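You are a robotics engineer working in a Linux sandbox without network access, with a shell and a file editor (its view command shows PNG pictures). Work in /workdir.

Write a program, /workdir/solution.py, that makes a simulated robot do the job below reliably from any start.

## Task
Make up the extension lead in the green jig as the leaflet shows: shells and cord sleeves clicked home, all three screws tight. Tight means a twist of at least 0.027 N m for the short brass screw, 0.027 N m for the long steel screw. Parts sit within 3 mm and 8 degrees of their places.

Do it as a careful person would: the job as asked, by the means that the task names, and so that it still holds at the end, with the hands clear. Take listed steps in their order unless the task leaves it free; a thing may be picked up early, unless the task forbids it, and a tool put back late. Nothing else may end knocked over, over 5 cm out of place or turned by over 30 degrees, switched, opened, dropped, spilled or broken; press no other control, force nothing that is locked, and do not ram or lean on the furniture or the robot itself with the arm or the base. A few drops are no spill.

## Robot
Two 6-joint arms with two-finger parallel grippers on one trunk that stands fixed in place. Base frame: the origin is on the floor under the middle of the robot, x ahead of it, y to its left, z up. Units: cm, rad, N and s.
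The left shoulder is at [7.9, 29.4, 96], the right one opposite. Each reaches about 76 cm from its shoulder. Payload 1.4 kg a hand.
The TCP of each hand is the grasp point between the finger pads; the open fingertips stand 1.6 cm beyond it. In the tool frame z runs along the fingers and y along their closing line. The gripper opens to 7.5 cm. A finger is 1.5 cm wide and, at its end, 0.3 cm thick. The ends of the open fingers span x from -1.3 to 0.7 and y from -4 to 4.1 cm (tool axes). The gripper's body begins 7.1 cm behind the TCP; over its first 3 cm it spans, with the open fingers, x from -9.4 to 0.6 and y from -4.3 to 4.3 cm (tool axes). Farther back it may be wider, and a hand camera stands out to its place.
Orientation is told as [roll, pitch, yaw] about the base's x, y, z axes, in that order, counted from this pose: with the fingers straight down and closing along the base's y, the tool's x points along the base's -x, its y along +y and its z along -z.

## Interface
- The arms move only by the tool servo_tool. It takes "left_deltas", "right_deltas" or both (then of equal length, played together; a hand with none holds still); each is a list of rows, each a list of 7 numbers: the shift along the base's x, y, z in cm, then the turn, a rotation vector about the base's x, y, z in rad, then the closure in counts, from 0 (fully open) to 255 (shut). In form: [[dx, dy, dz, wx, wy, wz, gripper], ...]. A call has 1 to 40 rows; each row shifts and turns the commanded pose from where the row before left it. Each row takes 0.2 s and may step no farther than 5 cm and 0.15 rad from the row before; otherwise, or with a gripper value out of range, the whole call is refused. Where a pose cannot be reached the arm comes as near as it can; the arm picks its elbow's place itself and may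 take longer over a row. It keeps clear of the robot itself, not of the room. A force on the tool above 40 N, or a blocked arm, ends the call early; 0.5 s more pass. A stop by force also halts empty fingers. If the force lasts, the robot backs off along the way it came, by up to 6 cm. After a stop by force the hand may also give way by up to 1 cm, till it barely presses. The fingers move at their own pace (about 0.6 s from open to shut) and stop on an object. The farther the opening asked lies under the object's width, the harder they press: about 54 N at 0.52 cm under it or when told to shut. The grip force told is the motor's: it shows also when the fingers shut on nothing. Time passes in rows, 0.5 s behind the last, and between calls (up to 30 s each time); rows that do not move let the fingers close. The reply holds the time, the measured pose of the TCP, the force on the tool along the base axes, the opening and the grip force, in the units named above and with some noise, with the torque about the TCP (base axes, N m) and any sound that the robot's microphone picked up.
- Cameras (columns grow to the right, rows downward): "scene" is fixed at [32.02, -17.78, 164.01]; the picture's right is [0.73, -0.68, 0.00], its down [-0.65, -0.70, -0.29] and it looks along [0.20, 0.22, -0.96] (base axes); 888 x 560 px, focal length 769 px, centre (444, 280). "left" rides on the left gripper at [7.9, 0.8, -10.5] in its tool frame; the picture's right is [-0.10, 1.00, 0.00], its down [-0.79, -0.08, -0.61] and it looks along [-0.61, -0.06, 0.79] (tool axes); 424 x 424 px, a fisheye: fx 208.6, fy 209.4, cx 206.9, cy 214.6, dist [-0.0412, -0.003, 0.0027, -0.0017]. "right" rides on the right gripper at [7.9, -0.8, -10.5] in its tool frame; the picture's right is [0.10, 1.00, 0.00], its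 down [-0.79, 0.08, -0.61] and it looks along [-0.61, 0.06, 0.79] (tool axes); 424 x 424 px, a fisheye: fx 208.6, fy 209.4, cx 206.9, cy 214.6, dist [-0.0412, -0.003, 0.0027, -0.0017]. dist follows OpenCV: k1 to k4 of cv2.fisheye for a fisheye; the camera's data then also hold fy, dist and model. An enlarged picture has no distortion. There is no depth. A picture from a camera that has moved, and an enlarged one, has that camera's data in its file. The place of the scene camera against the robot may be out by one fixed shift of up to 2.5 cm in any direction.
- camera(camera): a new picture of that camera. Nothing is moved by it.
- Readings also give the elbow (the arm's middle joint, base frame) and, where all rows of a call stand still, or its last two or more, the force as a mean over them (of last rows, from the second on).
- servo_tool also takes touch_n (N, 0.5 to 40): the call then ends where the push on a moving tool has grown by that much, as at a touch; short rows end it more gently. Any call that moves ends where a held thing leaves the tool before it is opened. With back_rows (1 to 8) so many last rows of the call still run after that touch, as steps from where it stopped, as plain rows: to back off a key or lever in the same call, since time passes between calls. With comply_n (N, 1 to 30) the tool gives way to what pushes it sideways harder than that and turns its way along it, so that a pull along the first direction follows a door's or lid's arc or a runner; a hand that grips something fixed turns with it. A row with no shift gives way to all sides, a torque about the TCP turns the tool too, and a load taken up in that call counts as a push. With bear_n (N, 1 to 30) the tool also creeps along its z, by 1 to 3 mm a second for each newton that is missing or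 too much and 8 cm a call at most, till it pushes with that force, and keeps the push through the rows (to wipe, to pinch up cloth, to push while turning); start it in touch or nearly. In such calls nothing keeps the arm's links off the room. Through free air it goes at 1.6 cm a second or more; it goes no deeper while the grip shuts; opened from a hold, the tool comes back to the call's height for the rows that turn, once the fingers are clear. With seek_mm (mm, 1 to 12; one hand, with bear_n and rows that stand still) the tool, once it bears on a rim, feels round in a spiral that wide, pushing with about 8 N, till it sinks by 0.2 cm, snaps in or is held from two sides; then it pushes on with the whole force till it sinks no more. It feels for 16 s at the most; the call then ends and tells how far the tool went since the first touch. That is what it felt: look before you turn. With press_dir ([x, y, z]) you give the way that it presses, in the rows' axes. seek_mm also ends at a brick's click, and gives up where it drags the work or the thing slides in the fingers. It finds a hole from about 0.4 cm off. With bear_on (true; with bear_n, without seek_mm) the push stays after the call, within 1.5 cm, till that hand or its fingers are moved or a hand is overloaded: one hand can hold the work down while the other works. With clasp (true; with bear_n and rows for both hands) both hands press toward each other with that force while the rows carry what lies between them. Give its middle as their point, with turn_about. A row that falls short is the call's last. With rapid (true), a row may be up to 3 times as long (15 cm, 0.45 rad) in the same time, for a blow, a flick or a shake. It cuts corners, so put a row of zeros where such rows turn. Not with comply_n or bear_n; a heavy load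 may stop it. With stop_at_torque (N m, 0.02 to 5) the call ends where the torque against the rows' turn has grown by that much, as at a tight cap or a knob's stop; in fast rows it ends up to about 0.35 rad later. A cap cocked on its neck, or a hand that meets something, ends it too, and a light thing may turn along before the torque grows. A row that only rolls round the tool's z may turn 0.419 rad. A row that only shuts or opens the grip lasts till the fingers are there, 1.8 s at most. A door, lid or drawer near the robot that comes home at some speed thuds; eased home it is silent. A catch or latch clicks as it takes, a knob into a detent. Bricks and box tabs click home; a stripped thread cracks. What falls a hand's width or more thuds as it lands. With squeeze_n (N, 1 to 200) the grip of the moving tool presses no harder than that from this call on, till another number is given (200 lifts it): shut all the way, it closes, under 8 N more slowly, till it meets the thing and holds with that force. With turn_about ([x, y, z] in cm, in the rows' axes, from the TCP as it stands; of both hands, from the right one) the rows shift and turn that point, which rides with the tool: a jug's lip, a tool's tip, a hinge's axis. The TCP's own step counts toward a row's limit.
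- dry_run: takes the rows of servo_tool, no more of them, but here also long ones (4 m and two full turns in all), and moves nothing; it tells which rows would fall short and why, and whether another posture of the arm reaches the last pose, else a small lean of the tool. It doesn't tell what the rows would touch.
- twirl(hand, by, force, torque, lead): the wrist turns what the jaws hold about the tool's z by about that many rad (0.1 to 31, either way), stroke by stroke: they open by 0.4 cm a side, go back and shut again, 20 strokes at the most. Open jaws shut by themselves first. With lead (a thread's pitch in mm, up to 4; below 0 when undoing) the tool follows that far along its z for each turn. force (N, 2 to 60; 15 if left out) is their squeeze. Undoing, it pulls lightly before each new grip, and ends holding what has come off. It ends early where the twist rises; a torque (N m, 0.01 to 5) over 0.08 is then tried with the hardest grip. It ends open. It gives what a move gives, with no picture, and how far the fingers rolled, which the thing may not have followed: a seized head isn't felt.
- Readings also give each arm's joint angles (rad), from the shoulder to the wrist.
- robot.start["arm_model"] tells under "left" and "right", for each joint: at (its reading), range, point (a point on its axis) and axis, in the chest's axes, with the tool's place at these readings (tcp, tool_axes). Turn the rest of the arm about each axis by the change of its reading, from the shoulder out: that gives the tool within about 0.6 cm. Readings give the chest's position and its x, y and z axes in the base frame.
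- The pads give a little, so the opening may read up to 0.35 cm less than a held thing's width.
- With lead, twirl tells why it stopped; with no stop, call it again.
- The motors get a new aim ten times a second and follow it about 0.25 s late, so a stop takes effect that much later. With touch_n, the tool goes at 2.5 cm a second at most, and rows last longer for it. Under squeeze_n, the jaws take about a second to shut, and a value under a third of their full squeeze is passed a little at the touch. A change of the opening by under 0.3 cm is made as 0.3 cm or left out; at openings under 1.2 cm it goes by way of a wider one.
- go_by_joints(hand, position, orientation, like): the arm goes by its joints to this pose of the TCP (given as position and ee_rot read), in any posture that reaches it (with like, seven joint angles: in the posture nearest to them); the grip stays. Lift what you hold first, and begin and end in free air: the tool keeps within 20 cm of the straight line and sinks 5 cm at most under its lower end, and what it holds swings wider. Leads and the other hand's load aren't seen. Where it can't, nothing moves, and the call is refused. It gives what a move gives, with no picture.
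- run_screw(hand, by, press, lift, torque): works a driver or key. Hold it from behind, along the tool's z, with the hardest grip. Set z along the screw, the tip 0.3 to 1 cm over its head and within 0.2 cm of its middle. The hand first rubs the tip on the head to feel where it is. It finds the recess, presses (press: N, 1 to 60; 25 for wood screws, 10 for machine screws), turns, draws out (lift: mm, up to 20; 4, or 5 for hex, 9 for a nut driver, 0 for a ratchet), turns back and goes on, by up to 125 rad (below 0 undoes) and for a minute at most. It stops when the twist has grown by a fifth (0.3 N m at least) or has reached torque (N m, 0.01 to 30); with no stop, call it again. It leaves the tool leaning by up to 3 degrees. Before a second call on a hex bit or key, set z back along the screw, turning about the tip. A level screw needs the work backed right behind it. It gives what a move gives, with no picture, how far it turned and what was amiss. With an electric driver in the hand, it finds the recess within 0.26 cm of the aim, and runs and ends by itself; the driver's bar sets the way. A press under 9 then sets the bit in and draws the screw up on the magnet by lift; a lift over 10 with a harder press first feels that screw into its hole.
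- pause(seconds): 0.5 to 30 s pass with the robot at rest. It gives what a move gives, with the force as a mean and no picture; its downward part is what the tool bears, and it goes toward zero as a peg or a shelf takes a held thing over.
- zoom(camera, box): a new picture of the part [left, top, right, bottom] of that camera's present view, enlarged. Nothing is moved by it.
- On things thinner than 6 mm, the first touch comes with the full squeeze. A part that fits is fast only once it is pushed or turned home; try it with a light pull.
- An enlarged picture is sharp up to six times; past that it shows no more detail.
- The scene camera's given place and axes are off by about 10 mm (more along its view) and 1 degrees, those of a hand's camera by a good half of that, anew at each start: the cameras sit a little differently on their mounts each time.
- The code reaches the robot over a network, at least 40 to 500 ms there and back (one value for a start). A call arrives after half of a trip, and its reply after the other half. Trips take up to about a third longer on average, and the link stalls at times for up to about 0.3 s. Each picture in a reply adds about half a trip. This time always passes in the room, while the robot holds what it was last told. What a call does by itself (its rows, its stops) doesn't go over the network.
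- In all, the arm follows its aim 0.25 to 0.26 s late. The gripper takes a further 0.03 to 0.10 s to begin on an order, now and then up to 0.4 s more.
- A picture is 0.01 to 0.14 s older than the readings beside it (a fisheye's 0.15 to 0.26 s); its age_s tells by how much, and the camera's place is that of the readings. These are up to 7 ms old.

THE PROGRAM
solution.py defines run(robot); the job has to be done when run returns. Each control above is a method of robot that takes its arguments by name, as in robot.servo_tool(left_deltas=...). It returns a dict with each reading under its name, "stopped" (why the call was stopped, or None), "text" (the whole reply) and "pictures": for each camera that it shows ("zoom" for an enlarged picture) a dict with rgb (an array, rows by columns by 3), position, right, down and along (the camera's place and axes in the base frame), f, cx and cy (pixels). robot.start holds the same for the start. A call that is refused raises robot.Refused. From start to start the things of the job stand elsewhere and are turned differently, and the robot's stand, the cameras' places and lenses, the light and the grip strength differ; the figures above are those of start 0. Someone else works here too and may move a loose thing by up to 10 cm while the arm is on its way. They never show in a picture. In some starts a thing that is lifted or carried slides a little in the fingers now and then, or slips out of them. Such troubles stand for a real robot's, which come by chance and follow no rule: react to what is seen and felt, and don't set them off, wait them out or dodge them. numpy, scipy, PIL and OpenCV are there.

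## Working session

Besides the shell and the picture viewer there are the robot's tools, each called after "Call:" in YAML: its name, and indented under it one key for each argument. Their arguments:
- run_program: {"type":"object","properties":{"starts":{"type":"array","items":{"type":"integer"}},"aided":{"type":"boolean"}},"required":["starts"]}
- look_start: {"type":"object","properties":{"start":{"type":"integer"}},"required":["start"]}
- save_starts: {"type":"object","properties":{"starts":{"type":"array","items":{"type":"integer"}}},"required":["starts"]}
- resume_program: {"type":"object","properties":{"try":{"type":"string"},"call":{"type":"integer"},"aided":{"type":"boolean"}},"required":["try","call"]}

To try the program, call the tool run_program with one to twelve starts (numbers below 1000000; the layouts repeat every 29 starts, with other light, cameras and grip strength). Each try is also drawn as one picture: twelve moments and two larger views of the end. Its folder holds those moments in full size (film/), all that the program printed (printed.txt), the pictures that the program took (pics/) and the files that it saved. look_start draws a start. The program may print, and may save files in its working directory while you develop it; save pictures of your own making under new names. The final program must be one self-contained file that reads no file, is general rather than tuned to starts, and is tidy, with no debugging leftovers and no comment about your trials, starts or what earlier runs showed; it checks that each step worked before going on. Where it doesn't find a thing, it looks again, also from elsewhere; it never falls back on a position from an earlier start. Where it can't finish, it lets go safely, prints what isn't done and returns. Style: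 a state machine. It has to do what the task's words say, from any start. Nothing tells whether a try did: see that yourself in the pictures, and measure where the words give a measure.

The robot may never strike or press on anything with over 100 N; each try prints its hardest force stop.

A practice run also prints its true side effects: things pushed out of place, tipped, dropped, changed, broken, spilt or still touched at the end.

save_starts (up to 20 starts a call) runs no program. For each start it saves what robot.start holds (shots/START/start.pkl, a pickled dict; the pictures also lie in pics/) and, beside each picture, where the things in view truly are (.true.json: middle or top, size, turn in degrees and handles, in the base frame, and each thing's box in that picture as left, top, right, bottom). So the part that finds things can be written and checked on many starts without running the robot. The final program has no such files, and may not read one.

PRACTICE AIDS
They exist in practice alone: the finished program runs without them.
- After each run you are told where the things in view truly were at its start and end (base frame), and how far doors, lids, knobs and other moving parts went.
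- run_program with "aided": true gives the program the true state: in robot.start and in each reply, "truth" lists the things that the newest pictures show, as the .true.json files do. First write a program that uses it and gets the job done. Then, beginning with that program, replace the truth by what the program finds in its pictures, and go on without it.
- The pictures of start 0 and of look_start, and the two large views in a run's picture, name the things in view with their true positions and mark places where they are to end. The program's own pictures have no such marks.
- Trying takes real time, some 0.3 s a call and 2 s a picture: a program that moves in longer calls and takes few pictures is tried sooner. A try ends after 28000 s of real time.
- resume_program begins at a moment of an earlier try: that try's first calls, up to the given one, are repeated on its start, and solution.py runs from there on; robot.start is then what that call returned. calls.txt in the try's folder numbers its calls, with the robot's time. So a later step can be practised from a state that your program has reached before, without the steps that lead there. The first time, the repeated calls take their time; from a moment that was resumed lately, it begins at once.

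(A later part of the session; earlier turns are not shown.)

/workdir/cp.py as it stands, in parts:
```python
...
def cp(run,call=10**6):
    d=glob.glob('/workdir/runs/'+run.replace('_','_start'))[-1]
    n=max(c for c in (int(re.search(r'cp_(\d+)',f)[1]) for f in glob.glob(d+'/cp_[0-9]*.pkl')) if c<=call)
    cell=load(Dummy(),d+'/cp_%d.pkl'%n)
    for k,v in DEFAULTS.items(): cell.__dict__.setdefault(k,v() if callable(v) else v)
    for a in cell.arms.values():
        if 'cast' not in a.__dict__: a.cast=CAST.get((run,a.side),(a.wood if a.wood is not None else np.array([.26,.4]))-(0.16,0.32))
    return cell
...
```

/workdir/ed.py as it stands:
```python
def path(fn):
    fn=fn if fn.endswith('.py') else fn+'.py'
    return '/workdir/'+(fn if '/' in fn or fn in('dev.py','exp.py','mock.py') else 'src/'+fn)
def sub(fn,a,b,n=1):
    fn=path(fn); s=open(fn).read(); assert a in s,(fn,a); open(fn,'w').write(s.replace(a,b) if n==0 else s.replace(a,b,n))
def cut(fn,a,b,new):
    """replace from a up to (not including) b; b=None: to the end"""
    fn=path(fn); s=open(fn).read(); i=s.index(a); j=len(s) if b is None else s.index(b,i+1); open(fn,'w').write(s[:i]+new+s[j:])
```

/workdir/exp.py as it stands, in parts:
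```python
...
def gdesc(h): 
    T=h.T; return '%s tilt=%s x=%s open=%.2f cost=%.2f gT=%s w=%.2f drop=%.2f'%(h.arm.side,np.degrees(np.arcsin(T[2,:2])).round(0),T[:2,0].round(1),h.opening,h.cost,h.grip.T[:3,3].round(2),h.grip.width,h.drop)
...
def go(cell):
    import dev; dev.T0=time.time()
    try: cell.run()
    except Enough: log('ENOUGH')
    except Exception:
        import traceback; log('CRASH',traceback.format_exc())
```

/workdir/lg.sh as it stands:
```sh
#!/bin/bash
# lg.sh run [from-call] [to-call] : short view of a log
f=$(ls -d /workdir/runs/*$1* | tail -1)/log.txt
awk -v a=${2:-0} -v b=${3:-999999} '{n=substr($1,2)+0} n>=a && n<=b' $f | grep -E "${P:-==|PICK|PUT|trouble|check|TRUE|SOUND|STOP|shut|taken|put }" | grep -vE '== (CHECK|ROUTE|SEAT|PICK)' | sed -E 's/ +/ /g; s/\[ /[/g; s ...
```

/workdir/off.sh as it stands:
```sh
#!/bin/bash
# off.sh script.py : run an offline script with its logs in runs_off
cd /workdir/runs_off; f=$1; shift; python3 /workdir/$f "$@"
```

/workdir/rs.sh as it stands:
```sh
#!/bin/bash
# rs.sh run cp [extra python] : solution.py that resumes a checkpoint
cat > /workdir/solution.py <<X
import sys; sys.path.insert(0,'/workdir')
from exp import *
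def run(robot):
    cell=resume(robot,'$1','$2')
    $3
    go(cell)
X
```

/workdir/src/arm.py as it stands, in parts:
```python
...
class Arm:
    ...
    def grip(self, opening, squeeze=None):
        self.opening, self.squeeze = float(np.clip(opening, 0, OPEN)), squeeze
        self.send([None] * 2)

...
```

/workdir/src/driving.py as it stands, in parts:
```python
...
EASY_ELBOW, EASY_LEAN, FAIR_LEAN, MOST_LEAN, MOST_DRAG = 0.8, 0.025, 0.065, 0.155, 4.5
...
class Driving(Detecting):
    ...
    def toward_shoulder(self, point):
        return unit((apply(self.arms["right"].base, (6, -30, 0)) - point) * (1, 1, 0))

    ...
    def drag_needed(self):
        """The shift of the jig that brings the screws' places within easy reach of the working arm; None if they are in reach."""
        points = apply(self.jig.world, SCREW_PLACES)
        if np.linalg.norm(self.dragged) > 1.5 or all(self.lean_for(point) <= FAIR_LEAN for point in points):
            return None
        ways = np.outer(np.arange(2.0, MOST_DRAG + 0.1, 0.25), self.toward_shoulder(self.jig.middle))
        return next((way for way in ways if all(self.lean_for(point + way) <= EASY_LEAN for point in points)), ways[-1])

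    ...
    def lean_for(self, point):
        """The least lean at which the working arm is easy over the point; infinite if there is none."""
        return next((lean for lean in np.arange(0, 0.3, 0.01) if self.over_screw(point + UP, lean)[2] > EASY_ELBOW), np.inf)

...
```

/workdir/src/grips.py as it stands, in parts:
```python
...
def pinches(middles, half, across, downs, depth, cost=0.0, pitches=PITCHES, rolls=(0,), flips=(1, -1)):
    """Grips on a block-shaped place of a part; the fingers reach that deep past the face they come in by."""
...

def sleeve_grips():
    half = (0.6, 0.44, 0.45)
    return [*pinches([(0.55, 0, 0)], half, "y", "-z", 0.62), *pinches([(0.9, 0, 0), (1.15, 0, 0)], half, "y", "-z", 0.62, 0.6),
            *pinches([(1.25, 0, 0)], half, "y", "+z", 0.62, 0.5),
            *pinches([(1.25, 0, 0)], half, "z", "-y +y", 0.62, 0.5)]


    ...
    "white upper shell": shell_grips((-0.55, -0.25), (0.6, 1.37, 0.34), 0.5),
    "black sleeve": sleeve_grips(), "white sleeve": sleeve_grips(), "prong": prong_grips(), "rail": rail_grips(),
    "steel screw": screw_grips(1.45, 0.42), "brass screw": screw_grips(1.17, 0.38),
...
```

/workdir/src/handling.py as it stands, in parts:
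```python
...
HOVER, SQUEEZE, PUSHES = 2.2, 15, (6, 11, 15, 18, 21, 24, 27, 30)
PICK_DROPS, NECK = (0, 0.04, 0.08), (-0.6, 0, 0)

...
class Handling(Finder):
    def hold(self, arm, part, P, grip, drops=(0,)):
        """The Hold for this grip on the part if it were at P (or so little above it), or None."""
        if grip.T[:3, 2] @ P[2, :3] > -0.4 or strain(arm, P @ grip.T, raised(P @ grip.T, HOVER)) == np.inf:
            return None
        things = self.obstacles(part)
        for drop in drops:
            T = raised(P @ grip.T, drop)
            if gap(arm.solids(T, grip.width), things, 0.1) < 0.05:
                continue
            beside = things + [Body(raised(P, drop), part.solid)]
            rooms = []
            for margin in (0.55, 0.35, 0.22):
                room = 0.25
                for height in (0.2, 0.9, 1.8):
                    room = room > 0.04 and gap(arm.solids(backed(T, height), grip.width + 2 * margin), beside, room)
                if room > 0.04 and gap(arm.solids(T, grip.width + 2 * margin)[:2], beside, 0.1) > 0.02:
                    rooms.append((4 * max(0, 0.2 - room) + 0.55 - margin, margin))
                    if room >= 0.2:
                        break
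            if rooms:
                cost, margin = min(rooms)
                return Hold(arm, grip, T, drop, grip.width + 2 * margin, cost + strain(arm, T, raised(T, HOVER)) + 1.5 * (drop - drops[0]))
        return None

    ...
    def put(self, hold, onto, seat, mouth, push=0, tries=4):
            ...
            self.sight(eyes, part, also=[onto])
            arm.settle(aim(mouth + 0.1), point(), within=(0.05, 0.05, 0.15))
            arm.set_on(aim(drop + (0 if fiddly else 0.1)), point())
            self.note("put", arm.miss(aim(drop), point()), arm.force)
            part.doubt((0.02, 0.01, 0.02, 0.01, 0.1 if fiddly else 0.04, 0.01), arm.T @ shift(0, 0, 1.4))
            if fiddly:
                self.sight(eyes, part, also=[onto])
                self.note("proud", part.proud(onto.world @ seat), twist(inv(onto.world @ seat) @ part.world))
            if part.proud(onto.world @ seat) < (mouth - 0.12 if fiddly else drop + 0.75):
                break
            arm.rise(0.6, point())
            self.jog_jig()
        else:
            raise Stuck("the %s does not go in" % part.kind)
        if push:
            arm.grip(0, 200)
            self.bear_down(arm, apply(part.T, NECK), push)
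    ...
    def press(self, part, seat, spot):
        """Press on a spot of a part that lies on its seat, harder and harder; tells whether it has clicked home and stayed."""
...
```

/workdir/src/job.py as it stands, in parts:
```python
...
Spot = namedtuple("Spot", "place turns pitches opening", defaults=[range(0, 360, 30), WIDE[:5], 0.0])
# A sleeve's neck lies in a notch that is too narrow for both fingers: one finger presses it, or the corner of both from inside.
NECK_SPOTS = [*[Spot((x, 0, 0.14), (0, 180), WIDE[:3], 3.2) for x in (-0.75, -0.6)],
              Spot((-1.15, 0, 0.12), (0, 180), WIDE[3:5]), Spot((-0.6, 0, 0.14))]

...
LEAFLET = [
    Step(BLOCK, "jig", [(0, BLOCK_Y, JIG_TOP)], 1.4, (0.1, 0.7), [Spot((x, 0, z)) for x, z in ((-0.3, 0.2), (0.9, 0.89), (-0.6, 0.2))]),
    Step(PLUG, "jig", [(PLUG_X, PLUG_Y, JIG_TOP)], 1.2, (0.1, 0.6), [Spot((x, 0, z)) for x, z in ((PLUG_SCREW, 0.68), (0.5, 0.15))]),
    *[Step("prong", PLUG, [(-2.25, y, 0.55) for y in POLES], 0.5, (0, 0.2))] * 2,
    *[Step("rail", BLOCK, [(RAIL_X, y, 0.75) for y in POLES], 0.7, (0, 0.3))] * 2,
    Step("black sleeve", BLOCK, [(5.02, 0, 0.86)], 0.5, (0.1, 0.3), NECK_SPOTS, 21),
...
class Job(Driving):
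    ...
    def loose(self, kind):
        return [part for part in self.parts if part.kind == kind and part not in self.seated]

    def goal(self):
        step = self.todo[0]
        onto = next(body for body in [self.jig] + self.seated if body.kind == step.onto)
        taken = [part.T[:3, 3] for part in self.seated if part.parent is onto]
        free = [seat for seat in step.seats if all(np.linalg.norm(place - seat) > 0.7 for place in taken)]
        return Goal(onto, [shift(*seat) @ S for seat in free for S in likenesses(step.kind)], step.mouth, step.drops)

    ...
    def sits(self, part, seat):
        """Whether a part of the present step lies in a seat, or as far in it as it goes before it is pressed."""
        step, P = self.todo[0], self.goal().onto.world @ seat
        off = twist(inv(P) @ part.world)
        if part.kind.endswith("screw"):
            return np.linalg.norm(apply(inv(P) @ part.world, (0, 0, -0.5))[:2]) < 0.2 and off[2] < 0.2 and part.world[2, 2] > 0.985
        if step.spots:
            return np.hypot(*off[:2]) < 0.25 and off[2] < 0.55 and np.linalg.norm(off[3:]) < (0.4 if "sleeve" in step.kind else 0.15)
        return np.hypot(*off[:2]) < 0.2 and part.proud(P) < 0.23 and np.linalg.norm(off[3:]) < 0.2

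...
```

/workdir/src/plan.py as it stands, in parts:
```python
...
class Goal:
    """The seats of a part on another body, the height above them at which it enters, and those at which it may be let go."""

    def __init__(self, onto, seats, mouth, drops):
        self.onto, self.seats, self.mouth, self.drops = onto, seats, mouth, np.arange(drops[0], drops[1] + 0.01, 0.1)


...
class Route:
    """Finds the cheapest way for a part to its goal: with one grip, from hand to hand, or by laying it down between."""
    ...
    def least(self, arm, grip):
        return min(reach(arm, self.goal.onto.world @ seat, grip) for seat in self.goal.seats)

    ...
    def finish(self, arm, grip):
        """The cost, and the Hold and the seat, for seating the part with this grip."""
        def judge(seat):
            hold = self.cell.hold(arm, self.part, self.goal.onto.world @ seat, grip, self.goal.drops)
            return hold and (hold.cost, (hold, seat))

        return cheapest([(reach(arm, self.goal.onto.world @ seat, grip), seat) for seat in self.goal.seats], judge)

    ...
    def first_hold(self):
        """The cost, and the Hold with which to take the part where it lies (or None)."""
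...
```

```bash
cd /workdir; cat > /tmp/e.py <<'EOF'
from ed import *
sub('grips.py','''def sleeve_grips():
    half = (0.6, 0.44, 0.45)
    return [*pinches([(0.55, 0, 0)], half, "y", "-z", 0.62), *pinches([(0.9, 0, 0), (1.15, 0, 0)], half, "y", "-z", 0.62, 0.6),
            *pinches([(1.25, 0, 0)], half, "y", "+z", 0.62, 0.5),
            *pinches([(1.25, 0, 0)], half, "z", "-y +y", 0.62, 0.5)]
''','''def sleeve_grips(leverage):
    """The leverage is the cost of each centimetre between the neck and the grip."""
    half = (0.6, 0.44, 0.45)
    grips = [grip for x in (0.45, 0.6, 0.9, 1.15) for grip in pinches([(x, 0, 0)], half, "y", "-z", 0.62, leverage * (x - 0.45))]
    return [*grips, *pinches([(1.25, 0, 0)], half, "y", "+z", 0.62, 0.5), *pinches([(1.25, 0, 0)], half, "z", "-y +y", 0.62, 0.5)]
''')
sub('grips.py','''"black sleeve": sleeve_grips(), "white sleeve": sleeve_grips()''','''"black sleeve": sleeve_grips(3.0), "white sleeve": sleeve_grips(0.0)''')
sub('handling.py','''    def hold(self, arm, part, P, grip, drops=(0,)):''','''    def hold(self, arm, part, P, grip, drops=(0,), margins=MARGINS):''')
sub('handling.py','''for margin in (0.55, 0.35, 0.22):''','''for margin in margins:''')
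sub('handling.py','''PICK_DROPS, NECK = (0, 0.04, 0.08), (-0.6, 0, 0)''','''PICK_DROPS, MARGINS, NECK = (0, 0.04, 0.08), (0.55, 0.35, 0.22), (-0.6, 0, 0)''')
sub('plan.py','''    """The seats of a part on another body, the height above them at which it enters, and those at which it may be let go."""

    def __init__(self, onto, seats, mouth, drops):
        self.onto, self.seats, self.mouth, self.drops = onto, seats, mouth, np.arange(drops[0], drops[1] + 0.01, 0.1)
''','''    """The seats of a part on another body, the heights above them at which it may be let go, and how wide the fingers open then."""

    def __init__(self, onto, seats, drops, snug):
        self.onto, self.seats, self.drops = onto, seats, np.arange(drops[0], drops[1] + 0.01, 0.1)
        self.margins = MARGINS + (0.1,) * snug
''')
sub('plan.py','''grip, self.goal.drops)''','''grip, self.goal.drops, self.goal.margins)''')
sub('job.py','''step.mouth, step.drops)''','''step.drops, step.push > 0)''')
sub('handling.py','''(mouth - 0.12 if fiddly else drop + 0.75)''','''(mouth - 0.12 if fiddly else drop + min(0.75, 0.8 * mouth))''')
EOF
python3 /tmp/e.py; grep -n "\.mouth" src/*.py | cut -c1-120
cat > t24.py <<'EOF'
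from cp import *
c=cp('080_59',810)
c.todo=list(LEAFLET[-len(c.todo):])
for k in (0,1):
    part=c.loose(c.todo[0].kind)[0]; r=Route(c,part,c.goal()); cost,h=r.first_hold()
    print(cost,gdesc(h)); cost,(h2,seat)=r.finish(h.arm,h.grip); print('  seat',cost,gdesc(h2))
    part.parent=c.goal().onto; part.T=seat; c.seated.append(part); c.todo.pop(0)
EOF
./off.sh t24.py
```

```text
src/job.py:207:        self.put(hold, self.route.goal.onto, self.seat, self.todo[0].mouth, self.todo[0].push)
0.9740058287418039 right tilt=[12.  0.] x=[-1.  0.] open=1.98 cost=0.04 gT=[0.65 0.   1.49] w=0.88 drop=0.00
  seat 0.9143628053146915 right tilt=[12. -1.] x=[-1.   0.1] open=1.08 cost=0.91 gT=[0.65 0.   1.49] w=0.88 drop=0.10
0.5093144443212368 right tilt=[12.  0.] x=[-1.  0.] open=1.98 cost=0.30 gT=[1.35 0.   1.49] w=0.88 drop=0.00
  seat 0.18890787991155888 right tilt=[12. -0.] x=[-1.   0.1] open=1.98 cost=0.19 gT=[1.35 0.   1.49] w=0.88 drop=0.10
```

```bash
cd /workdir; python3 - <<'EOF'
from ed import *
sub('grips.py','''for x in (0.45, 0.6, 0.9, 1.15) for grip in pinches([(x, 0, 0)], half, "y", "-z", 0.62, leverage * (x - 0.45))]''','''for x in (0.62, 0.9, 1.15) for grip in pinches([(x, 0, 0)], half, "y", "-z", 0.62, leverage * (x - 0.62))]''')
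EOF
./off.sh t24.py; for f in runs/07[1-9]*/log.txt runs/080*/log.txt; do grep -E "\] put |\] check " $f | grep -B1 -E "check (cream|white) upper" | grep -v '^--' | sed -E 's/ +/ /g; s/array//g' | cut -c1-100 ; done | head -24; ./rs.sh 080_start59 810 'LIMIT[:]=[700,"white sleeve","RECOVER"]'
```

```text
0.9272706965295483 right tilt=[24.  0.] x=[-0.9  0. ] open=1.98 cost=0.04 gT=[0.84 0.   1.47] w=0.88 drop=0.00
  seat 0.7380882053623307 right tilt=[24. -1.] x=[-0.9  0.1] open=1.32 cost=0.74 gT=[0.84 0.   1.47] w=0.88 drop=0.10
0.5093144443212368 right tilt=[12.  0.] x=[-1.  0.] open=1.98 cost=0.30 gT=[1.35 0.   1.49] w=0.88 drop=0.00
  seat 0.18890787991155888 right tilt=[12. -0.] x=[-1.   0.1] open=1.98 cost=0.19 gT=[1.35 0.   1.49] w=0.88 drop=0.10
[754 1477s] put (([ 0.043, -0.041, -0.229]), ([-0.001, 0.001, 0. ])) [-0.704 -0.798 0.396]
[759 1482s] check cream upper shell [ 0.006 -0.016 0.145 0.025 -0.007 0.001]
[874 1698s] put (([-0.044, 0.077, 0.026]), ([ 0.003, 0.002, -0.002])) [ 0.709 -1.401 0.688]
[879 1703s] check cream upper shell [-0.02 -0.011 0.066 0.025 0. 0.004]
[942 1829s] put (([-0.044, -0.075, -0.211]), ([-0.003, 0.007, -0.001])) [-0.805 -1.204 1.394]
[947 1834s] check white upper shell [-0.003 -0.006 0.196 -0.013 -0.001 0.021]
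[775 1616s] put (([-0.115, -0.072, -0.368]), ([-0.004, 0.003, -0.002])) [-1.117 -1.988 -0.51 ]
[779 1619s] check cream upper shell [-0.022 -0.027 0.17 0.009 -0.003 0.002]
[881 1801s] put (([ 0.03 , 0.048, -0.282]), ([ 0.001, -0.003, -0.001])) [ 0.704 -0.293 -0.499]
[886 1806s] check white upper shell [ 0.071 -0.034 0.245 0.006 0.04 0.015]
[765 1559s] put (([-0.023, 0.003, -0.356]), ([-0.003, 0.003, 0.003])) [-0.3 -0.102 0.199]
[769 1563s] check cream upper shell [-0.014 0.013 0.183 0.019 -0.007 -0.001]
[825 1680s] put (([ 0.087, -0.001, -0.142]), ([ 0.001, -0.005, 0.001])) [-0.7 -0.913 0.988]
[829 1684s] check white upper shell [-0.007 0.017 0.23 0.036 0.034 0.015]
[1364 2914s] put (([ 0.044, 0.038, -0.102]), ([-0.002, -0.002, -0.004])) [-0.025 -2.064 3.766]
[1369 2920s] check cream upper shell [-0.015 -0.006 0.173 0.012 -0.004 0.004] 0.217
[1529 3191s] put (([ 0.026, 0.051, -0.178]), ([ 0.002, -0.003, 0. ])) [ 0.881 -4.237 2.034]
[1533 3194s] check cream upper shell [ 0.005 -0.01 0.172 0.014 -0.005 0.003] 0.22
[1666 3395s] put (([ 0.019, 0.009, -0.151]), ([ 0.003, -0.001, 0. ])) [ 0.185 -0.048 2.801]
[1670 3399s] check white upper shell [-0.001 0.021 0.158 0.023 0.001 0.001] 0.192
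```

```bash
cd /workdir; python3 - <<'EOF'
from ed import *
sub('handling.py','''drop + min(0.75, 0.8 * mouth))''','''drop + min(0.75, mouth))''')
EOF
```

```text
(no output)
```

Call:
resume_program:
  try: "080_start59"
  call: 810
  aided: true

```text
start 59: the program ran to its end; ended at 1782 s after 43 calls; force stops 0; side effects: none; picture: runs/085_start59/film.png
truly, at the start (base frame, cm): brass prong middle [49.4, 12.2, 73.3], turned 104.0 degrees; brass contact rail middle [48.8, 18.5, 74.3], turned -90.0 degrees; brass prong middle [45.7, 12.9, 73.3], turned -6.0 degrees; brass contact rail middle [54.1, 24.3, 73.5], turned 20.0 degrees; cream lower shell middle [61.0, 18.5, 74.0], turned -90.0 degrees; white upper shell middle [54.6, 9.5, 74.0], turned -90.0 degrees; cream upper shell middle [57.1, 34.3, 73.1], turned 90.0 degrees; white cord sleeve middle [57.0, -16.1, 74.0], turned -90.0 degrees; black cord sleeve middle [51.2, -16.6, 74.0], turned -90.0 degrees; long steel screw middle [50.0, 36.2, 72.2], turned -16.0 degrees; long steel screw middle [46.2, 32.0, 72.2], turned 13.0 degrees; green jig middle [53.8, -2.0, 74.4], turned -90.0 degrees; lead work board middle [53.8, -5.0, 74.6], turned -90.0 degrees; yellow flat screwdriver middle [60.1, 26.8, 79.7], turned -90.0 degrees; short grey cord middle [53.8, -29.6, 73.3]
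truly, at the end (base frame, cm): brass prong middle [56.0, -2.8, 75.0], turned -93.0 degrees; brass contact rail middle [48.3, -1.9, 75.2], turned -93.0 degrees; brass prong middle [54.1, -2.7, 75.0], turned -92.0 degrees; brass contact rail middle [50.3, -2.0, 75.2], turned -93.0 degrees; white lower shell middle [54.9, -4.9, 74.8], turned -94.0 degrees; cream lower shell middle [49.3, -2.4, 74.9], turned -93.0 degrees; white upper shell middle [54.6, 9.5, 74.0], turned -90.0 degrees; cream upper shell middle [57.1, 34.3, 73.1], turned 90.0 degrees; white cord sleeve middle [57.0, -16.1, 74.0], turned -90.0 degrees; black cord sleeve middle [49.0, -7.2, 75.3], turned -93.0 degrees; long steel screw middle [50.0, 36.2, 72.2], turned -16.0 degrees; long steel screw middle [46.2, 32.0, 72.2], turned 13.0 degrees; green jig middle [51.9, -2.5, 74.4], turned -93.0 degrees; lead work board middle [53.8, -5.0, 74.6], turned -90.0 degrees; short grey cord middle [53.2, -25.7, 73.4]; extension lead leaflet middle [77.5, -5.8, 84.4], turned -90.0 degrees
```

```bash
cd /workdir; P="==|PUT|trouble|check|TRUE|SOUND|STOP|shut|put |press " ./lg.sh 085_start59 | head -30
```

```text
[828] shut [-0.049 -0.099 -0.082 0.008 -0.003 0.002] 0.81 0.88 38.1
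[831] PUT right tilt=[24. -1.] x=[-0.9 0.1] open=1.32 cost=0.74 gT=[0.84 0. 1.47] w=0.88 drop=0.10 [5.02 0. 0.86 0. 0. 0. ]
[843] put (array([0.002, 0.003, -0.09 ]), array([-0. , -0.002, 0.002])) [-0.706 0.689 0.903]
[845] press 6 [0.163 -0.819 6.132] [4.861 -4.879 2.187]
[846] press 11 [0.373 -0.112 10.902] [4.849 -4.949 2.06 ]
[847] SOUND heard: snap
[847] press 15 [0.094 -1.298 14.067] [5.002 -5.075 1.83 ]
[848] press 18 [-0.202 -0.566 16.564] [5.018 -5.083 1.763]
[853] TRUE [5.2 -4.8 2.3 -3. 0. ] est [5.28 -4.68 2.26]
[853] check black sleeve [-0.027 -0.017 -0.004 0.013 -0.022 -0.001] 0.041
[853] == PRESS black sleeve real 46 cpu 9
[853] == NEXT white sleeve real 46 cpu 9
[853] TRUE [5.2 -4.8 2.3 -3. 0. ] est [5.28 -4.68 2.26]
```

```bash
cd /workdir; python3 - <<'EOF'
from ed import *
sub('job.py','''NECK_SPOTS = [*[Spot((x, 0, 0.14), (0, 180), WIDE[:3], 3.2) for x in (-0.75, -0.6)],
              Spot((-1.15, 0, 0.12), (0, 180), WIDE[3:5]), Spot((-0.6, 0, 0.14))]''','''NECK_SPOTS = [*[Spot((x, 0, 0.14), (0, 180), WIDE[:3], 3.2) for x in (-0.75, -0.6)], Spot((-1.15, 0, 0.12), (0, 180), WIDE[3:5])]''')
sub('job.py','''        if step.spots:
            return np.hypot(*off[:2]) < 0.25 and off[2] < 0.55 and np.linalg.norm(off[3:]) < (0.4 if "sleeve" in step.kind else 0.15)
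''','''        if part.kind.endswith("sleeve"):
            return np.hypot(*off[:2]) < 0.2 and off[2] < 0.45 and np.linalg.norm(off[3:]) < 0.3 and abs(off[5]) < (0.1 if step.push else 0.15)
        if step.spots:
            return np.hypot(*off[:2]) < 0.25 and off[2] < 0.55 and np.linalg.norm(off[3:]) < 0.15
''')
EOF
./rs.sh 080_start59 810 'cell.arms["right"].nudge(np.array([0.5,0.3,0.5])); LIMIT[:]=[500,"cream upper shell"]'
```

```text
(no output)
```

Call:
resume_program:
  try: "080_start59"
  call: 810
  aided: true

```text
start 59: the program ran to its end; ended at 1896 s after 117 calls; force stops 0; side effects: none; picture: runs/086_start59/film.png
truly, at the start (base frame, cm): brass prong middle [49.4, 12.2, 73.3], turned 104.0 degrees; brass contact rail middle [48.8, 18.5, 74.3], turned -90.0 degrees; brass prong middle [45.7, 12.9, 73.3], turned -6.0 degrees; brass contact rail middle [54.1, 24.3, 73.5], turned 20.0 degrees; cream lower shell middle [61.0, 18.5, 74.0], turned -90.0 degrees; white upper shell middle [54.6, 9.5, 74.0], turned -90.0 degrees; cream upper shell middle [57.1, 34.3, 73.1], turned 90.0 degrees; white cord sleeve middle [57.0, -16.1, 74.0], turned -90.0 degrees; black cord sleeve middle [51.2, -16.6, 74.0], turned -90.0 degrees; long steel screw middle [50.0, 36.2, 72.2], turned -16.0 degrees; long steel screw middle [46.2, 32.0, 72.2], turned 13.0 degrees; green jig middle [53.8, -2.0, 74.4], turned -90.0 degrees; lead work board middle [53.8, -5.0, 74.6], turned -90.0 degrees; yellow flat screwdriver middle [60.1, 26.8, 79.7], turned -90.0 degrees; short grey cord middle [53.8, -29.6, 73.3]
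truly, at the end (base frame, cm): brass prong middle [56.0, -2.8, 75.0], turned -93.0 degrees; brass contact rail middle [48.4, -1.8, 75.2], turned -93.0 degrees; brass prong middle [54.1, -2.7, 75.0], turned -92.0 degrees; brass contact rail middle [50.3, -2.0, 75.2], turned -94.0 degrees; white lower shell middle [54.9, -4.9, 74.8], turned -94.0 degrees; cream lower shell middle [49.3, -2.4, 74.9], turned -93.0 degrees; white upper shell middle [54.6, 9.5, 74.0], turned -90.0 degrees; cream upper shell middle [57.1, 34.3, 73.1], turned 90.0 degrees; white cord sleeve middle [54.8, -6.3, 75.2], turned -91.0 degrees; black cord sleeve middle [49.0, -7.2, 75.3], turned -93.0 degrees; long steel screw middle [50.0, 36.2, 72.2], turned -16.0 degrees; long steel screw middle [46.2, 32.0, 72.2], turned 13.0 degrees; green jig middle [51.9, -2.5, 74.4], turned -93.0 degrees; lead work board middle [53.8, -5.0, 74.6], turned -90.0 degrees; short grey cord middle [52.1, -20.5, 73.6]; extension lead leaflet middle [77.5, -5.8, 84.4], turned -90.0 degrees
```

```bash
cd /workdir; P="== NEXT|PUT|trouble|check|SOUND|STOP|put |press (15|21|30)" ./lg.sh 086_start59 | head -40; ./lg.sh 080_start46 500 1000 | head -50
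```

```text
[830] PUT right tilt=[24. -1.] x=[-0.9 0.1] open=1.32 cost=0.74 gT=[0.84 0. 1.47] w=0.88 drop=0.10 [5.02 0. 0.86 0. 0. 0. ]
[850] put (array([0.055, 0.109, -0.122]), array([0.007, -0.001, -0.001])) [0.298 -0.004 0.402]
[854] SOUND heard: snap
[854] press 15 [0.438 -1.039 14.552] [4.958 -5.102 1.812]
[860] check black sleeve [-0.029 -0.021 -0.003 0.009 -0.017 0.004] 0.03
[860] == NEXT white sleeve real 56 cpu 12
[880] PUT right tilt=[12. -0.] x=[-1. 0.1] open=1.98 cost=0.20 gT=[1.35 0. 1.49] w=0.88 drop=0.10 [2.07 0. 0.66 0. 0. 0. ]
[904] put (array([-0.008, 0.063, -0.162]), array([0.003, -0.002, -0.001])) [0.201 1.105 -0.385]
[908] check white sleeve [-0.035 -0.013 0.259 -0.051 0.056 0.058] 0.28
[921] press 15 [0.072 -1.088 14.878] [4.315 0.883 2.003]
[923] SOUND heard: snap
[923] press 21 [-0.089 0.69 20.52 ] [4.514 0.638 1.589]
[927] == NEXT cream upper shell real 119 cpu 24
[500] TRUE [0.7 0.7 2. -7. 0. ] est [0.7 0.73 1.91]
[500] check prong [-0.038 0.035 -0.02 -0.016 -0.008 -0.014] -0.008
[500] == NEXT prong real 1188 cpu 189
[500] TRUE [0.7 0.7 2. -7. 0. ] est [0.7 0.73 1.91]
[500] == FREE prong real 1212 cpu 194
[500] PICK left tilt=[-0. 0.] x=[-1. 0.2] open=1.09 cost=0.27 gT=[-0.42 -1.48 0.1 ] w=0.39 drop=0.00 [-13.03 -11.73 -0.74 -9.47 -123.85 119.93]
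[520] shut [0.025 -0.005 0.172 0.002 0.002 0.001] 0.29 0.39 17.0
[545] == FREE prong real 1341 cpu 215
[545] PICK left tilt=[12. 0.] x=[1. 0.] open=1.49 cost=0.03 gT=[0.15 -1.53 0.12] w=0.39 drop=0.00 [-15.08 -4.64 0.27 2.03 -128.5 125.8 ]
[569] shut [0.056 0.031 0.141 0.001 0.014 -0. ] 0.29 0.391 16.9
[595] == FREE prong real 1482 cpu 234
[595] PICK left tilt=[12. 0.] x=[1. 0.] open=1.49 cost=0.03 gT=[0.17 -1.53 0.11] w=0.39 drop=0.00 [-14.92 -4.6 0.3 1.97 -128.43 125.39]
[618] shut [0.054 -0.029 0.151 -0.002 0.002 0.002] 0.29 0.39 16.8
[644] == FREE prong real 1595 cpu 249
[644] PICK left tilt=[24. 0.] x=[0.9 0. ] open=1.49 cost=0.14 gT=[0.26 -1.51 0.15] w=0.39 drop=0.08 [-15.18 -4.62 0.29 -3.79 126.87 -127.21]
[665] shut [0.05 -0.035 0.058 -0.001 0.006 0.002] 0.3 0.392 14.8
[691] == FREE prong real 1719 cpu 266
[691] PICK left tilt=[-12. -0.] x=[-1. -0.] open=1.49 cost=0.05 gT=[0.1 -1.55 0.15] w=0.39 drop=0.00 [-15.07 -5.62 0.33 2.5 -127.23 126.9 ]
[714] shut [-0.005 0.044 0.098 -0.002 0.002 -0.001] 0.29 0.392 16.8
[741] == FREE prong real 1856 cpu 285
[741] PICK left tilt=[-0. 0.] x=[1. 0.] open=1.49 cost=0.01 gT=[0.09 -1.47 0.12] w=0.39 drop=0.00 [-15. -7.52 0.29 2.41 -128.37 125.64]
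[757] shut [-0.055 -0.146 0.102 0.001 -0.002 0.006] 0.62 0.391 20.6
[784] == FREE prong real 1974 cpu 302
[784] PICK left tilt=[-12. -0.] x=[1. -0.] open=1.49 cost=0.04 gT=[0.11 -1.55 0.1 ] w=0.39 drop=0.00 [-14.75 -7.38 0.28 -91.89 -0.82 -1.78]
[802] shut [0.052 0.083 -0.003 -0.005 -0.002 0.003] 0.61 0.39 36.1
[828] == FREE prong real 2089 cpu 318
[828] PICK left tilt=[12. 0.] x=[1. 0.] open=1.49 cost=0.01 gT=[0.17 -1.53 0.12] w=0.39 drop=0.00 [-14.85 -7.65 0.27 -3.69 128.13 -125.86]
[845] shut [-0.038 0.052 0.083 -0.001 -0.004 0.002] 0.33 0.391 14.1
[870] == FREE prong real 2174 cpu 329
[870] PICK left tilt=[-0. 0.] x=[1. 0.] open=1.49 cost=0.03 gT=[0.09 -1.47 0.13] w=0.39 drop=0.00 [-15.17 -5.7 0.33 -3.4 127.79 -126.5 ]
[885] shut [-0.039 -0.047 0.099 -0.001 -0.003 0. ] 0.66 0.391 23.5
[910] == FREE prong real 2320 cpu 351
[910] PICK left tilt=[0. -0.] x=[1. 0.] open=1.49 cost=0.02 gT=[-0.01 -1.47 0.09] w=0.39 drop=0.00 [-15.03 -7.34 0.3 -92.29 -1.54 -1.11]
[934] shut [-0.018 0.054 0.105 -0.003 -0. 0.001] 0.29 0.389 15.5
[960] == FREE prong real 2471 cpu 372
[960] trouble the fingers cannot get at the prong
[960] == FINISH prong real 2471 cpu 372
```

```bash
cd /workdir
cat t21.py; ls runs/080_start46/cp_* | tr '\n' ' ' | sed 's/runs\/080_start46\///g'; cat > t24.py <<'EOF'
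from cp import *
c=cp('080_46',545)
c.todo=list(LEAFLET[-len(c.todo):])
print('jig',tw(c.jig.world),'dragged',c.dragged, 'right base',tw(c.arms['right'].base),'left base',tw(c.arms['left'].base))
part=c.part; r=Route(c,part,c.goal())
for arm,grip in r.pairs:
    l=r.least(arm,grip)
    if l<np.inf:
        cost,how=r.finish(arm,grip)
        print(arm.side,grip.T[:3,3].round(2),grip.T[:3,0].round(2),'gc %.2f least %.2f finish %.2f'%(grip.cost,l,cost))
print(r.first_hold())
EOF
./off.sh t24.py | head -70
```

```text
from cp import *
from multiprocessing import Pool
def job(run):
    c=calls(run,'== PICK cream lower')[0]; cell=cp(run,c); cell.note=lambda *a:None; out=[run+' robot at %s'%cell.arms['right'].base[:2,3].round(0)]
    way=cell.drag_needed()
    if way is not None: cell.jig.T=shift(*way*0.85)@cell.jig.T; out[0]+=' drag %s'%way.round(1)
    todo=list(cell.todo)
    for k,step in enumerate(todo[:10]):
        cell.todo=todo[k:]
        parts=cell.loose(step.kind)
        if not parts: out.append(' %s: none'%step.kind); continue
        g=cell.goal(); (cost,h),part=min(((Route(cell,p,g).first_hold(),p) for p in parts),key=lambda o:o[0][0])
        out.append(' %s %.1f %s'%(step.kind[:9],cost,'%s q3=%.2f'%(h.arm.side[0],h.arm.joints_for(h.T)[2]) if h else None))
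        part.parent,part.T=g.onto,g.seats[0]; cell.seated.append(part)
    return ';'.join(out)
for s in Pool(2).imap(job,sys.argv[1:]): print(s,flush=True)
cp_11.pkl cp_123.pkl cp_147.pkl cp_159.pkl cp_195.pkl cp_219.pkl cp_22.pkl cp_242.pkl cp_262.pkl cp_283.pkl cp_30.pkl cp_303.pkl cp_305.pkl cp_323.pkl cp_354.pkl cp_379.pkl cp_399.pkl cp_423.pkl cp_445.pkl cp_463.pkl cp_500.pkl cp_53.pkl cp_545.pkl cp_595.pkl cp_644.pkl cp_691.pkl cp_741.pkl cp_784.pkl cp_828.pkl cp_870.pkl cp_910.pkl cp_960.pkl cp_99.pkl jig [ 0.56 -1.55 -0.06  0.04  0.14 -5.38] dragged [ 0.96  -1.572  0.   ] right base [ -1.49 -54.24 -72.65  -0.23  -0.13  89.42] left base [ -2.68 -52.07 -73.41   1.38  -0.89  89.62]
right [-0.13  0.    1.65] [-0.91  0.    0.41] gc 0.39 least 0.52 finish inf
right [-0.08  0.    1.59] [-0.83  0.    0.56] gc 0.73 least 0.39 finish inf
right [0.06 0.   1.64] [ 0.83  0.   -0.56] gc 1.23 least 1.52 finish 1.52
right [-0.38  0.    1.65] [-0.91  0.    0.41] gc 0.59 least 0.55 finish 0.85
right [-0.33  0.    1.59] [-0.83  0.    0.56] gc 0.93 least 0.41 finish inf
right [1.22 0.   1.49] [-0.98  0.    0.21] gc 0.32 least 1.62 finish inf
right [1.21 0.   1.47] [-0.91  0.    0.41] gc 0.45 least 0.39 finish inf
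right [1.34 0.   1.41] [-0.83  0.    0.56] gc 0.67 least 0.28 finish inf
right [1.46 0.   1.46] [ 0.83  0.   -0.56] gc 1.02 least 0.72 finish inf
right [1.47 0.   1.49] [-0.98  0.    0.21] gc 0.38 least 1.44 finish inf
right [1.46 0.   1.47] [-0.91  0.    0.41] gc 0.45 least 0.37 finish inf
right [1.59 0.   1.41] [-0.83  0.    0.56] gc 0.67 least 0.26 finish inf
right [1.71 0.   1.46] [ 0.83  0.   -0.56] gc 1.02 least 0.62 finish inf
(inf, None)
```

```bash
cd /workdir; python3 - <<'EOF'
from ed import *
sub('driving.py','''        if np.linalg.norm(self.dragged) > 1.5 or all(self.lean_for(point) <= FAIR_LEAN for point in points):
            return None
        ways = np.outer(np.arange(2.0, MOST_DRAG + 0.1, 0.25), self.toward_shoulder(self.jig.middle))
''','''        ways = np.outer(np.arange(2.0, MOST_DRAG + 0.1 - np.linalg.norm(self.dragged), 0.25), self.toward_shoulder(self.jig.middle))
        if len(ways) == 0 or all(self.lean_for(point) <= FAIR_LEAN for point in points):
            return None
''')
EOF
grep -E "== (NEXT|FETCH|TIGHTEN|STOW|RESTORE|FINISH|DRAG)|trouble" runs/080_start62/log.txt | sed -E 's/ +/ /g' | cut -c1-80 | tr '\n' ';'; echo; awk '{n=substr($1,2)+0} n>=2000' runs/080_start62/log.txt | grep -E "slot|stroke|PICK|PUT|taken|meeting|== " | sed -E 's/ +/ /g; s/\[ /[/g; s/ [0-9]+s\]/]/' | awk '/slot/{printf "%s %s/%s ", $1,$3,substr($4,1,1); next} /stroke/{printf "t=%s;", $3; next} {print "\n" substr($0,1,160)}' | sed -E 's/([0-9]+)\.[0-9]+\//\1\//g'
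```

```text
[11 11s] == NEXT cream lower shell real 16 cpu 7;[22 27s] == NEXT cream lower shell real 36 cpu 9;[30 56s] == NEXT cream lower shell real 77 cpu 16;[54 126s] == NEXT cream lower shell real 177 cpu 32;[100 195s] == NEXT cream lower shell real 305 cpu 51;[125 257s] == NEXT cream lower shell real 417 cpu 69;[149 320s] == NEXT cream lower shell real 561 cpu 94;[161 363s] == NEXT cream lower shell real 634 cpu 107;[212 475s] == NEXT cream lower shell real 785 cpu 135;[226 510s] trouble the cream lower shell has slipped out;[311 664s] == NEXT white lower shell real 967 cpu 166;[373 766s] == NEXT prong real 1084 cpu 189;[490 955s] trouble the prong does not go in;[586 1122s] trouble the prong does not go in;[655 1260s] == NEXT prong real 1980 cpu 317;[774 1610s] trouble the arms are in each other's way;[821 1738s] trouble the prong is not where it was;[987 2161s] == NEXT rail real 3624 cpu 659;[1027 2253s] == NEXT rail real 3742 cpu 699;[1101 2436s] == NEXT black sleeve real 3916 cpu 763;[1123 2468s] trouble the arms are in each other's way;[1124 2472s] trouble the arms are in each other's way;[1126 2479s] trouble the arms are in each other's way;[1215 2626s] == NEXT white sleeve real 4059 cpu 795;[1279 2729s] == NEXT cream upper shell real 4132 cpu 808;[1282 2749s] trouble the arms are in each other's way;[1301 2810s] trouble the arms are in each other's way;[1470 3068s] trouble the cream upper shell does not click;[1631 3341s] == NEXT white upper shell real 4551 cpu 921;[1697 3443s] == NEXT steel screw real 4615 cpu 934;[1789 3630s] == NEXT steel screw real 4729 cpu 974;[1879 3824s] == NEXT brass screw real 4855 cpu 1019;[1956 4037s] trouble the fingers missed the brass screw;[2077 4323s] == NEXT real 5221 cpu 1189;[2077 4323s] == FETCH real 5221 cpu 1189;[2119 4458s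] == TIGHTEN real 5326 cpu 1247;[2460 5071s] == NEXT real 5711 cpu 1282;[2460 5071s] == FETCH real 5711 cpu 1282;[2460 5071s] == TIGHTEN real 5711 cpu 1282;[2886 5802s] == NEXT real 6158 cpu 1337;[2886 5802s] == FETCH real 6158 cpu 1337;[2886 5802s] == TIGHTEN real 6158 cpu 1337;[3272 6423s] == NEXT real 6518 cpu 1375;[3272 6423s] == STOW real 6518 cpu 1375;[3345 6537s] == NEXT real 6583 cpu 1388;[3345 6537s] == FINISH real 6583 cpu 1389;

[2012] == ROUTE brass screw real 5113 cpu 1148

[2018] == PASS brass screw real 5138 cpu 1162

[2042] taken [0.072 -0.019 0.016 0.004 0.007 0.001] 0.47 0.54 16.1

[2044] == ROUTE brass screw real 5175 cpu 1173

[2051] == SEAT brass screw real 5191 cpu 1179

[2051] PUT left tilt=[-48. -0.] x=[-0.5 -0.5] open=1.64 cost=0.10 gT=[-0.69 0. 1.12] w=0.54 drop=0.30 [-0.46 0. 0.9 0. 0. 45. ]

[2077] == CHECK brass screw real 5221 cpu 1189

[2077] == NEXT real 5221 cpu 1189

[2077] == FETCH real 5221 cpu 1189

[2077] PICK left tilt=[70. 0.] x=[0.3 0. ] open=4.00 cost=0.03 gT=[-0.72 0. 7.77] w=1.90 drop=0.10 [-28.8 6.3 0. 0. 0. 0. ]

[2117] taken [0.028 0.026 0.04 -0.001 0.001 0.001] 1.55 1.66 52.9

[2119] == TIGHTEN real 5326 cpu 1247
[2129] 16/F t=0.62;[2155] 160/F t=1.239;[2179] 116/F t=1.86;[2198] 78/F t=2.479;[2221] 30/F t=3.098;[2245] 166/F t=3.718;[2269] 126/F t=4.339;[2294] 90/F t=4.956;[2315] 40/F t=5.576;[2343] 176/F t=6.194;[2369] 28/F t=6.812;[2388] 30/T t=6.922;[2414] 30/T t=7.032;[2436] 26/T t=7.091;
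[2460] == NEXT real 5711 cpu 1282

[2460] == FETCH real 5711 cpu 1282

[2460] == TIGHTEN real 5711 cpu 1282
[2469] 24/F t=0.62;[2488] 162/F t=1.237;[2506] 118/F t=1.856;[2525] 78/F t=2.474;[2543] 28/F t=3.094;[2560] 166/F t=3.713;[2578] 126/F t=4.332;[2600] 82/F t=4.951;[2620] 38/F t=5.569;[2646] 168/F t=6.19;[2672] 20/F t=6.809;[2696] 12/T t=6.919;[2721] 20/T t=7.029;[2749] 20/T t=7.137;[2780] 10/T t=7.247;[2802] 18/T t=7.339;[2844] 18/T t=7.383;
[2886] == NEXT real 6158 cpu 1337

[2886] == FETCH real 6158 cpu 1337

[2886] == TIGHTEN real 6158 cpu 1337
[2896] 96/F t=0.619;[2919] 86/T t=1.236;[2947] 46/F t=1.853;[2967] 86/F t=2.472;[2989] 150/F t=3.093;[3012] 90/F t=3.713;[3041] 62/F t=4.33;[3065] 68/T t=4.949;[3092] 90/F t=5.569;[3119] 80/T t=5.681;[3146] 68/T t=5.793;[3182] 106/F t=6.008;[3217] 26/F t=6.63;[3246] 98/F t=6.881;
[3272] == NEXT real 6518 cpu 1375

[3272] == STOW real 6518 cpu 1375

[3295] taken [-0.039 -0.017 -0.005 0.001 -0.002 -0.001] 1.87 1.9 25.4

[3297] PUT left tilt=[70. 0.] x=[0.3 0. ] open=4.00 cost=0.03 gT=[-0.72 0. 7.77] w=1.90 drop=0.10 [-28.8 6.3 0. 0. 0. 0. ]

[3345] == NEXT real 6583 cpu 1388

[3345] == FINISH real 6583 cpu 1389
```

```bash
cd /workdir; cat dev.py; cat build.py; for r in 48 29 42; do echo "## $r"; grep -n "trouble" runs/080_start$r/log.txt | tail -4 | cut -c1-100; done
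```

```text
"""development harness: logging, overlays, checkpoints"""
import os
os.environ['OMP_NUM_THREADS']='1'; os.environ['OPENBLAS_NUM_THREADS']='1'
import sys; sys.path.insert(0,'/workdir'); sys.path.insert(0,'/workdir/src')
from dbg import *
from job import *
cv2.setNumThreads(1)
class Enough(BaseException): pass
LIMIT=[1500]; HOOK=[None]; DUMP=[True]; LOG=None; N=[0]; ROB=[None]; T0=time.time()
def log(*a):
    global LOG
    if LOG is None: LOG=open('log.txt','w'); os.makedirs('dbg',exist_ok=True)
    print('[%d %.0fs]'%(ROB[0].calls if ROB[0] else 0,ROB[0].t if ROB[0] else 0),*[(np.round(x,3) if isinstance(x,(float,np.floating,np.ndarray)) else x) for x in a],file=LOG,flush=True)
class Proxy:
    def __init__(s,r,calls=0): s.r=r; s.start=r.start; s.calls=calls; s.t=0; s.Refused=r.Refused; s.truth={}; s.see(r.start); ROB[0]=s
    def see(s,r):
        s.t=r.get('time_s',s.t)
        if r.get('truth'): s.last_truth=r['truth']
    def __getattr__(s,k):
        if k.startswith('__') or k in('r','last_truth'): raise AttributeError(k)
        def f(**a):
            r=getattr(s.r,k)(**a); s.calls+=1; s.see(r)
            if r.get('stopped'): log('STOPPED',r['stopped'])
            for l in r['text'].split('\n'):
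                if 'sound' in l or 'heard' in l or 'click' in l or 'thud' in l or 'crack' in l: log('SOUND',l[:200])
            return r
        return f
def short(b): return getattr(b,'kind','f' if b.solid in FINGERS.values() else 'hand')
def note(self,what,*a):
    if len(a)>=2 and isinstance(a[1],Fit):
        arm,fit=a[:2]; N[0]+=1
        seen=list(dict.fromkeys(r[0] for r in fit.tally)); L=fit.lengths
        log(what,'#%d'%N[0],arm.side[0],'/'.join('%.2f'%fit.share(None,v[0]) for v in fit.views),'u2=%.0f'%(fit.u@fit.u),' '.join('%s:%.2f/%d(%.0f)'%(short(b).replace(' shell','').replace(' ','_'),fit.share(b),L(b)[1],fit.evidence(b)) for b in seen if b in fit.free[:2] or short(b) in ('jig','f')),'|',' '.join(short(b)[0]+':'+','.join('%.2f'%v if k<3 else '%.1f'%v for k,v in enumerate(tw(inv(s)@b.T))) for s,b in list(zip(fit.start,fit.free))[:3] if not any(b is v[0].camera for v in fit.views) and np.abs(tw(inv(s)@b.T)).max()>0 or what=='camera'),*a[2:])
        if DUMP[0]:
            fr={}
            def frozen(b):
                if id(b) not in fr: fr[id(b)]=Body(b.world,b.solid); fr[id(b)].kind=short(b)
                return fr[id(b)]
            Pk(open('dbg/%04d.pkl'%N[0],'wb')).dump([(dict(rgb=sh.rgb,f=sh.f,cx=sh.c[0]+.5,cy=sh.c[1]+.5),sh.camera.world,[frozen(b) for b in seen_],[frozen(b) for b in scr if b.solid in SOLIDS.values() or b.solid in FINGERS.values()]) for sh,seen_,scr in fit.views])
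        ims=[overlay(sh,seen,scr,label='#%d %s %.2f'%(N[0],what,fit.share())) for sh,seen,scr in fit.views]
        Image.fromarray(np.hstack(ims)).save('dbg/%04d.jpg'%N[0],quality=92)
    elif what=='state':
        log('==',a[0],self.todo[0].kind if self.todo else '','real %.0f cpu %.0f'%(time.time()-T0,time.process_time()))
        if a[0] in ('NEXT','PRESS','CHECK','FETCH','TIGHTEN','STOW','RECOVER','FIND','PICK','ROUTE'):
            r,h,self.route,self.how=self.route,self.how,None,None; save(self,'%d'%ROB[0].calls,False); self.route,self.how=r,h
        if HOOK[0]: HOOK[0](self)
        if time.time()-T0>LIMIT[0] or a[0] in LIMIT[1:] or a[0]=='NEXT' and self.wanted in LIMIT[1:]: raise Enough
    elif what=='closeups':
        N[0]+=1; log('closeups #%d'%N[0]); r,h,self.route,self.how=self.route,self.how,None,None; Pk(open('dbg/cu%04d.pkl'%N[0],'wb')).dump(((self,*a),0)); self.route,self.how=r,h
    elif what!='travel':
        log(what,*a)
        if what=='trouble' and not isinstance(a[0],Stuck):
            import traceback; log('CRASH',''.join(traceback.format_exception(a[0]))[-900:])
        if what=='trouble' and 'is to be seen' in str(a[0]) or time.time()-T0>LIMIT[0]+400: raise Enough
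Cell.note=note
def snap(cell,point,half=74,name=''):
    """scene camera zoom near a board point, for my own eyes"""
    r=cell.robot; p=r.start['pictures'].get('scene') or getattr(cell,'scene',None) or r.camera(camera='scene')['pictures']['scene']; cell.scene=p
    d=apply(inv(cell.arms['right'].base),point)-p['position']; z=d@p['along']; u,v=p['f']*(d@p['right'])/z+p['cx'],p['f']*(d@p['down'])/z+p['cy']
    h=int(half*.63); u=int(np.clip(u,half,888-half)); v=int(np.clip(v,h,560-h)); N[0]+=1
    q=r.zoom(camera='scene',box=[u-half,v-h,u+half,v+h]); Image.fromarray(q['pictures']['zoom']['rgb']).save('dbg/%04d.jpg'%N[0],quality=92); log('snap #%d'%N[0],name); return q
def _getstate(s): d=dict(s.__dict__); d.pop('image'); return d
def _setstate(s,d): s.__dict__.update(d); s.image=cv2.GaussianBlur(s.rgb.astype(np.float32),(0,0),0.7)
Shot.__getstate__=_getstate; Shot.__setstate__=_setstate
class Pk(pickle.Pickler):
    def persistent_id(s,o):
        if isinstance(o,Proxy): return 'robot'
        if isinstance(o,Solid):
            for k,v in SOLIDS.items():
                if v is o: return 'S:'+k
            for k,v in FINGERS.items():
                if v is o: return 'F:%d'%k
def save(obj,name,say=True):
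    say and log('CHECKPOINT',name); Pk(open('cp_%s.pkl'%name,'wb')).dump((obj,ROB[0].calls))
def undump(fn):
    class U(pickle.Unpickler):
        def persistent_load(s,i): return SOLIDS[i[2:]] if i[0]=='S' else FINGERS[int(i[2:])]
    return [(Shot(p,Body(T),np.array([.08,.08])),seen,scr) for p,T,seen,scr in U(open(fn,'rb')).load()]
def load(robot,fn):
    px=Proxy(robot)
    class U(pickle.Unpickler):
        def find_class(s,m,n):
            if n=='Step':
                class Old:
                    def __new__(c,kind,*a): return next(t for t in LEAFLET if t.kind==kind)
                return Old
            return super().find_class(m,n)
        def persistent_load(s,i): return px if i=='robot' else SOLIDS[i[2:]] if i[0]=='S' else FINGERS[int(i[2:])]
    obj,px.calls=U(open(fn,'rb')).load(); return obj

TR=None
_send=Arm.send
def send(self,commands,**o):
    global TR
    if TR is None: TR=open('trace.txt','w')
    pt=(0,0,TIP_Z); c0,r0=apply(self.base@self.command,pt),apply(self.base@self.read,pt); q0=self.q; R0=self.read; C0=self.command
    try: res=_send(self,commands,**o)
    except Stuck as e: print(ROB[0].calls,self.side[0],'EXC',e,self.q.round(2),file=TR,flush=True); raise
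    c1,r1=apply(self.base@self.command,pt),apply(self.base@self.read,pt); f=lambda v,n=2:' '.join('%*.*f'%(n+4,n,x) for x in v)
    qc=inverse(self.side,self.command)
    print('%d %s n%-2d cmd %s | got %s | lag %s | F %s | qlag %s | at %s w%.2f'%(ROB[0].calls,self.side[0],len(commands),f(c1-c0),f(r1-r0),f(c1-r1),f(self.force,1),f(np.degrees(qc-self.q)),f(apply(self.T,pt)),self.width),o or '',res or '',file=TR,flush=True)
    return res
Arm.send=send
"""src/*.py -> final.py (one file, no dev hooks)"""
import re,ast,sys
ORDER='kin fit parts hand arm grips cell search handling passing plan detect driving job'.split()
imports,body=set(),[]
for name in ORDER:
    lines=open('/workdir/src/%s.py'%name).read().split('\n'); keep=[]
    for l in lines:
        if re.match(r'(from|import) ',l):
            if not any(l=='from %s import *'%m for m in ORDER): imports.add(l)
        elif re.match(r'\s*self\.(cell\.)?note\(',l): continue
        else: keep.append(l)
    body.append('\n'.join(keep).strip('\n'))
text='\n\n\n'.join(body)+'\n'
text=re.sub(r'    def note\(self, \*what\):\n.*\n\n','',text)
std=sorted(i for i in imports if not re.search('numpy|cv2|scipy',i)); ext=sorted((i for i in imports if i not in std),key=lambda i:(i.startswith('from'),i))
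head=open('/workdir/src/HEAD.txt').read()
text=head+'\n'.join(std)+'\n\n'+'\n'.join(ext)+'\n\n'+text
assert 'note(' not in text
ast.parse(text)
open(sys.argv[1] if len(sys.argv)>1 else '/workdir/final.py','w').write(text); print(len(text.split('\n')),'lines')
## 48
425:[803 2033s] trouble the arms are in each other's way
438:[819 2107s] trouble the arms are in each other's way
440:[821 2109s] trouble the arms are in each other's way
534:[1029 2468s] trouble no black sleeve is to be seen
## 29
468:[1079 2283s] trouble the fingers missed the black sleeve
547:[1249 2598s] trouble the black sleeve does not click
631:[1479 3076s] trouble the black sleeve is not where it was
795:[1875 3919s] trouble no black sleeve is to be seen
## 42
123:[276 556s] trouble the right hand is held up
412:[954 1879s] trouble the black sleeve does not click
438:[1006 1996s] trouble the black sleeve is not where it was
577:[1314 2650s] trouble no black sleeve is to be seen
```

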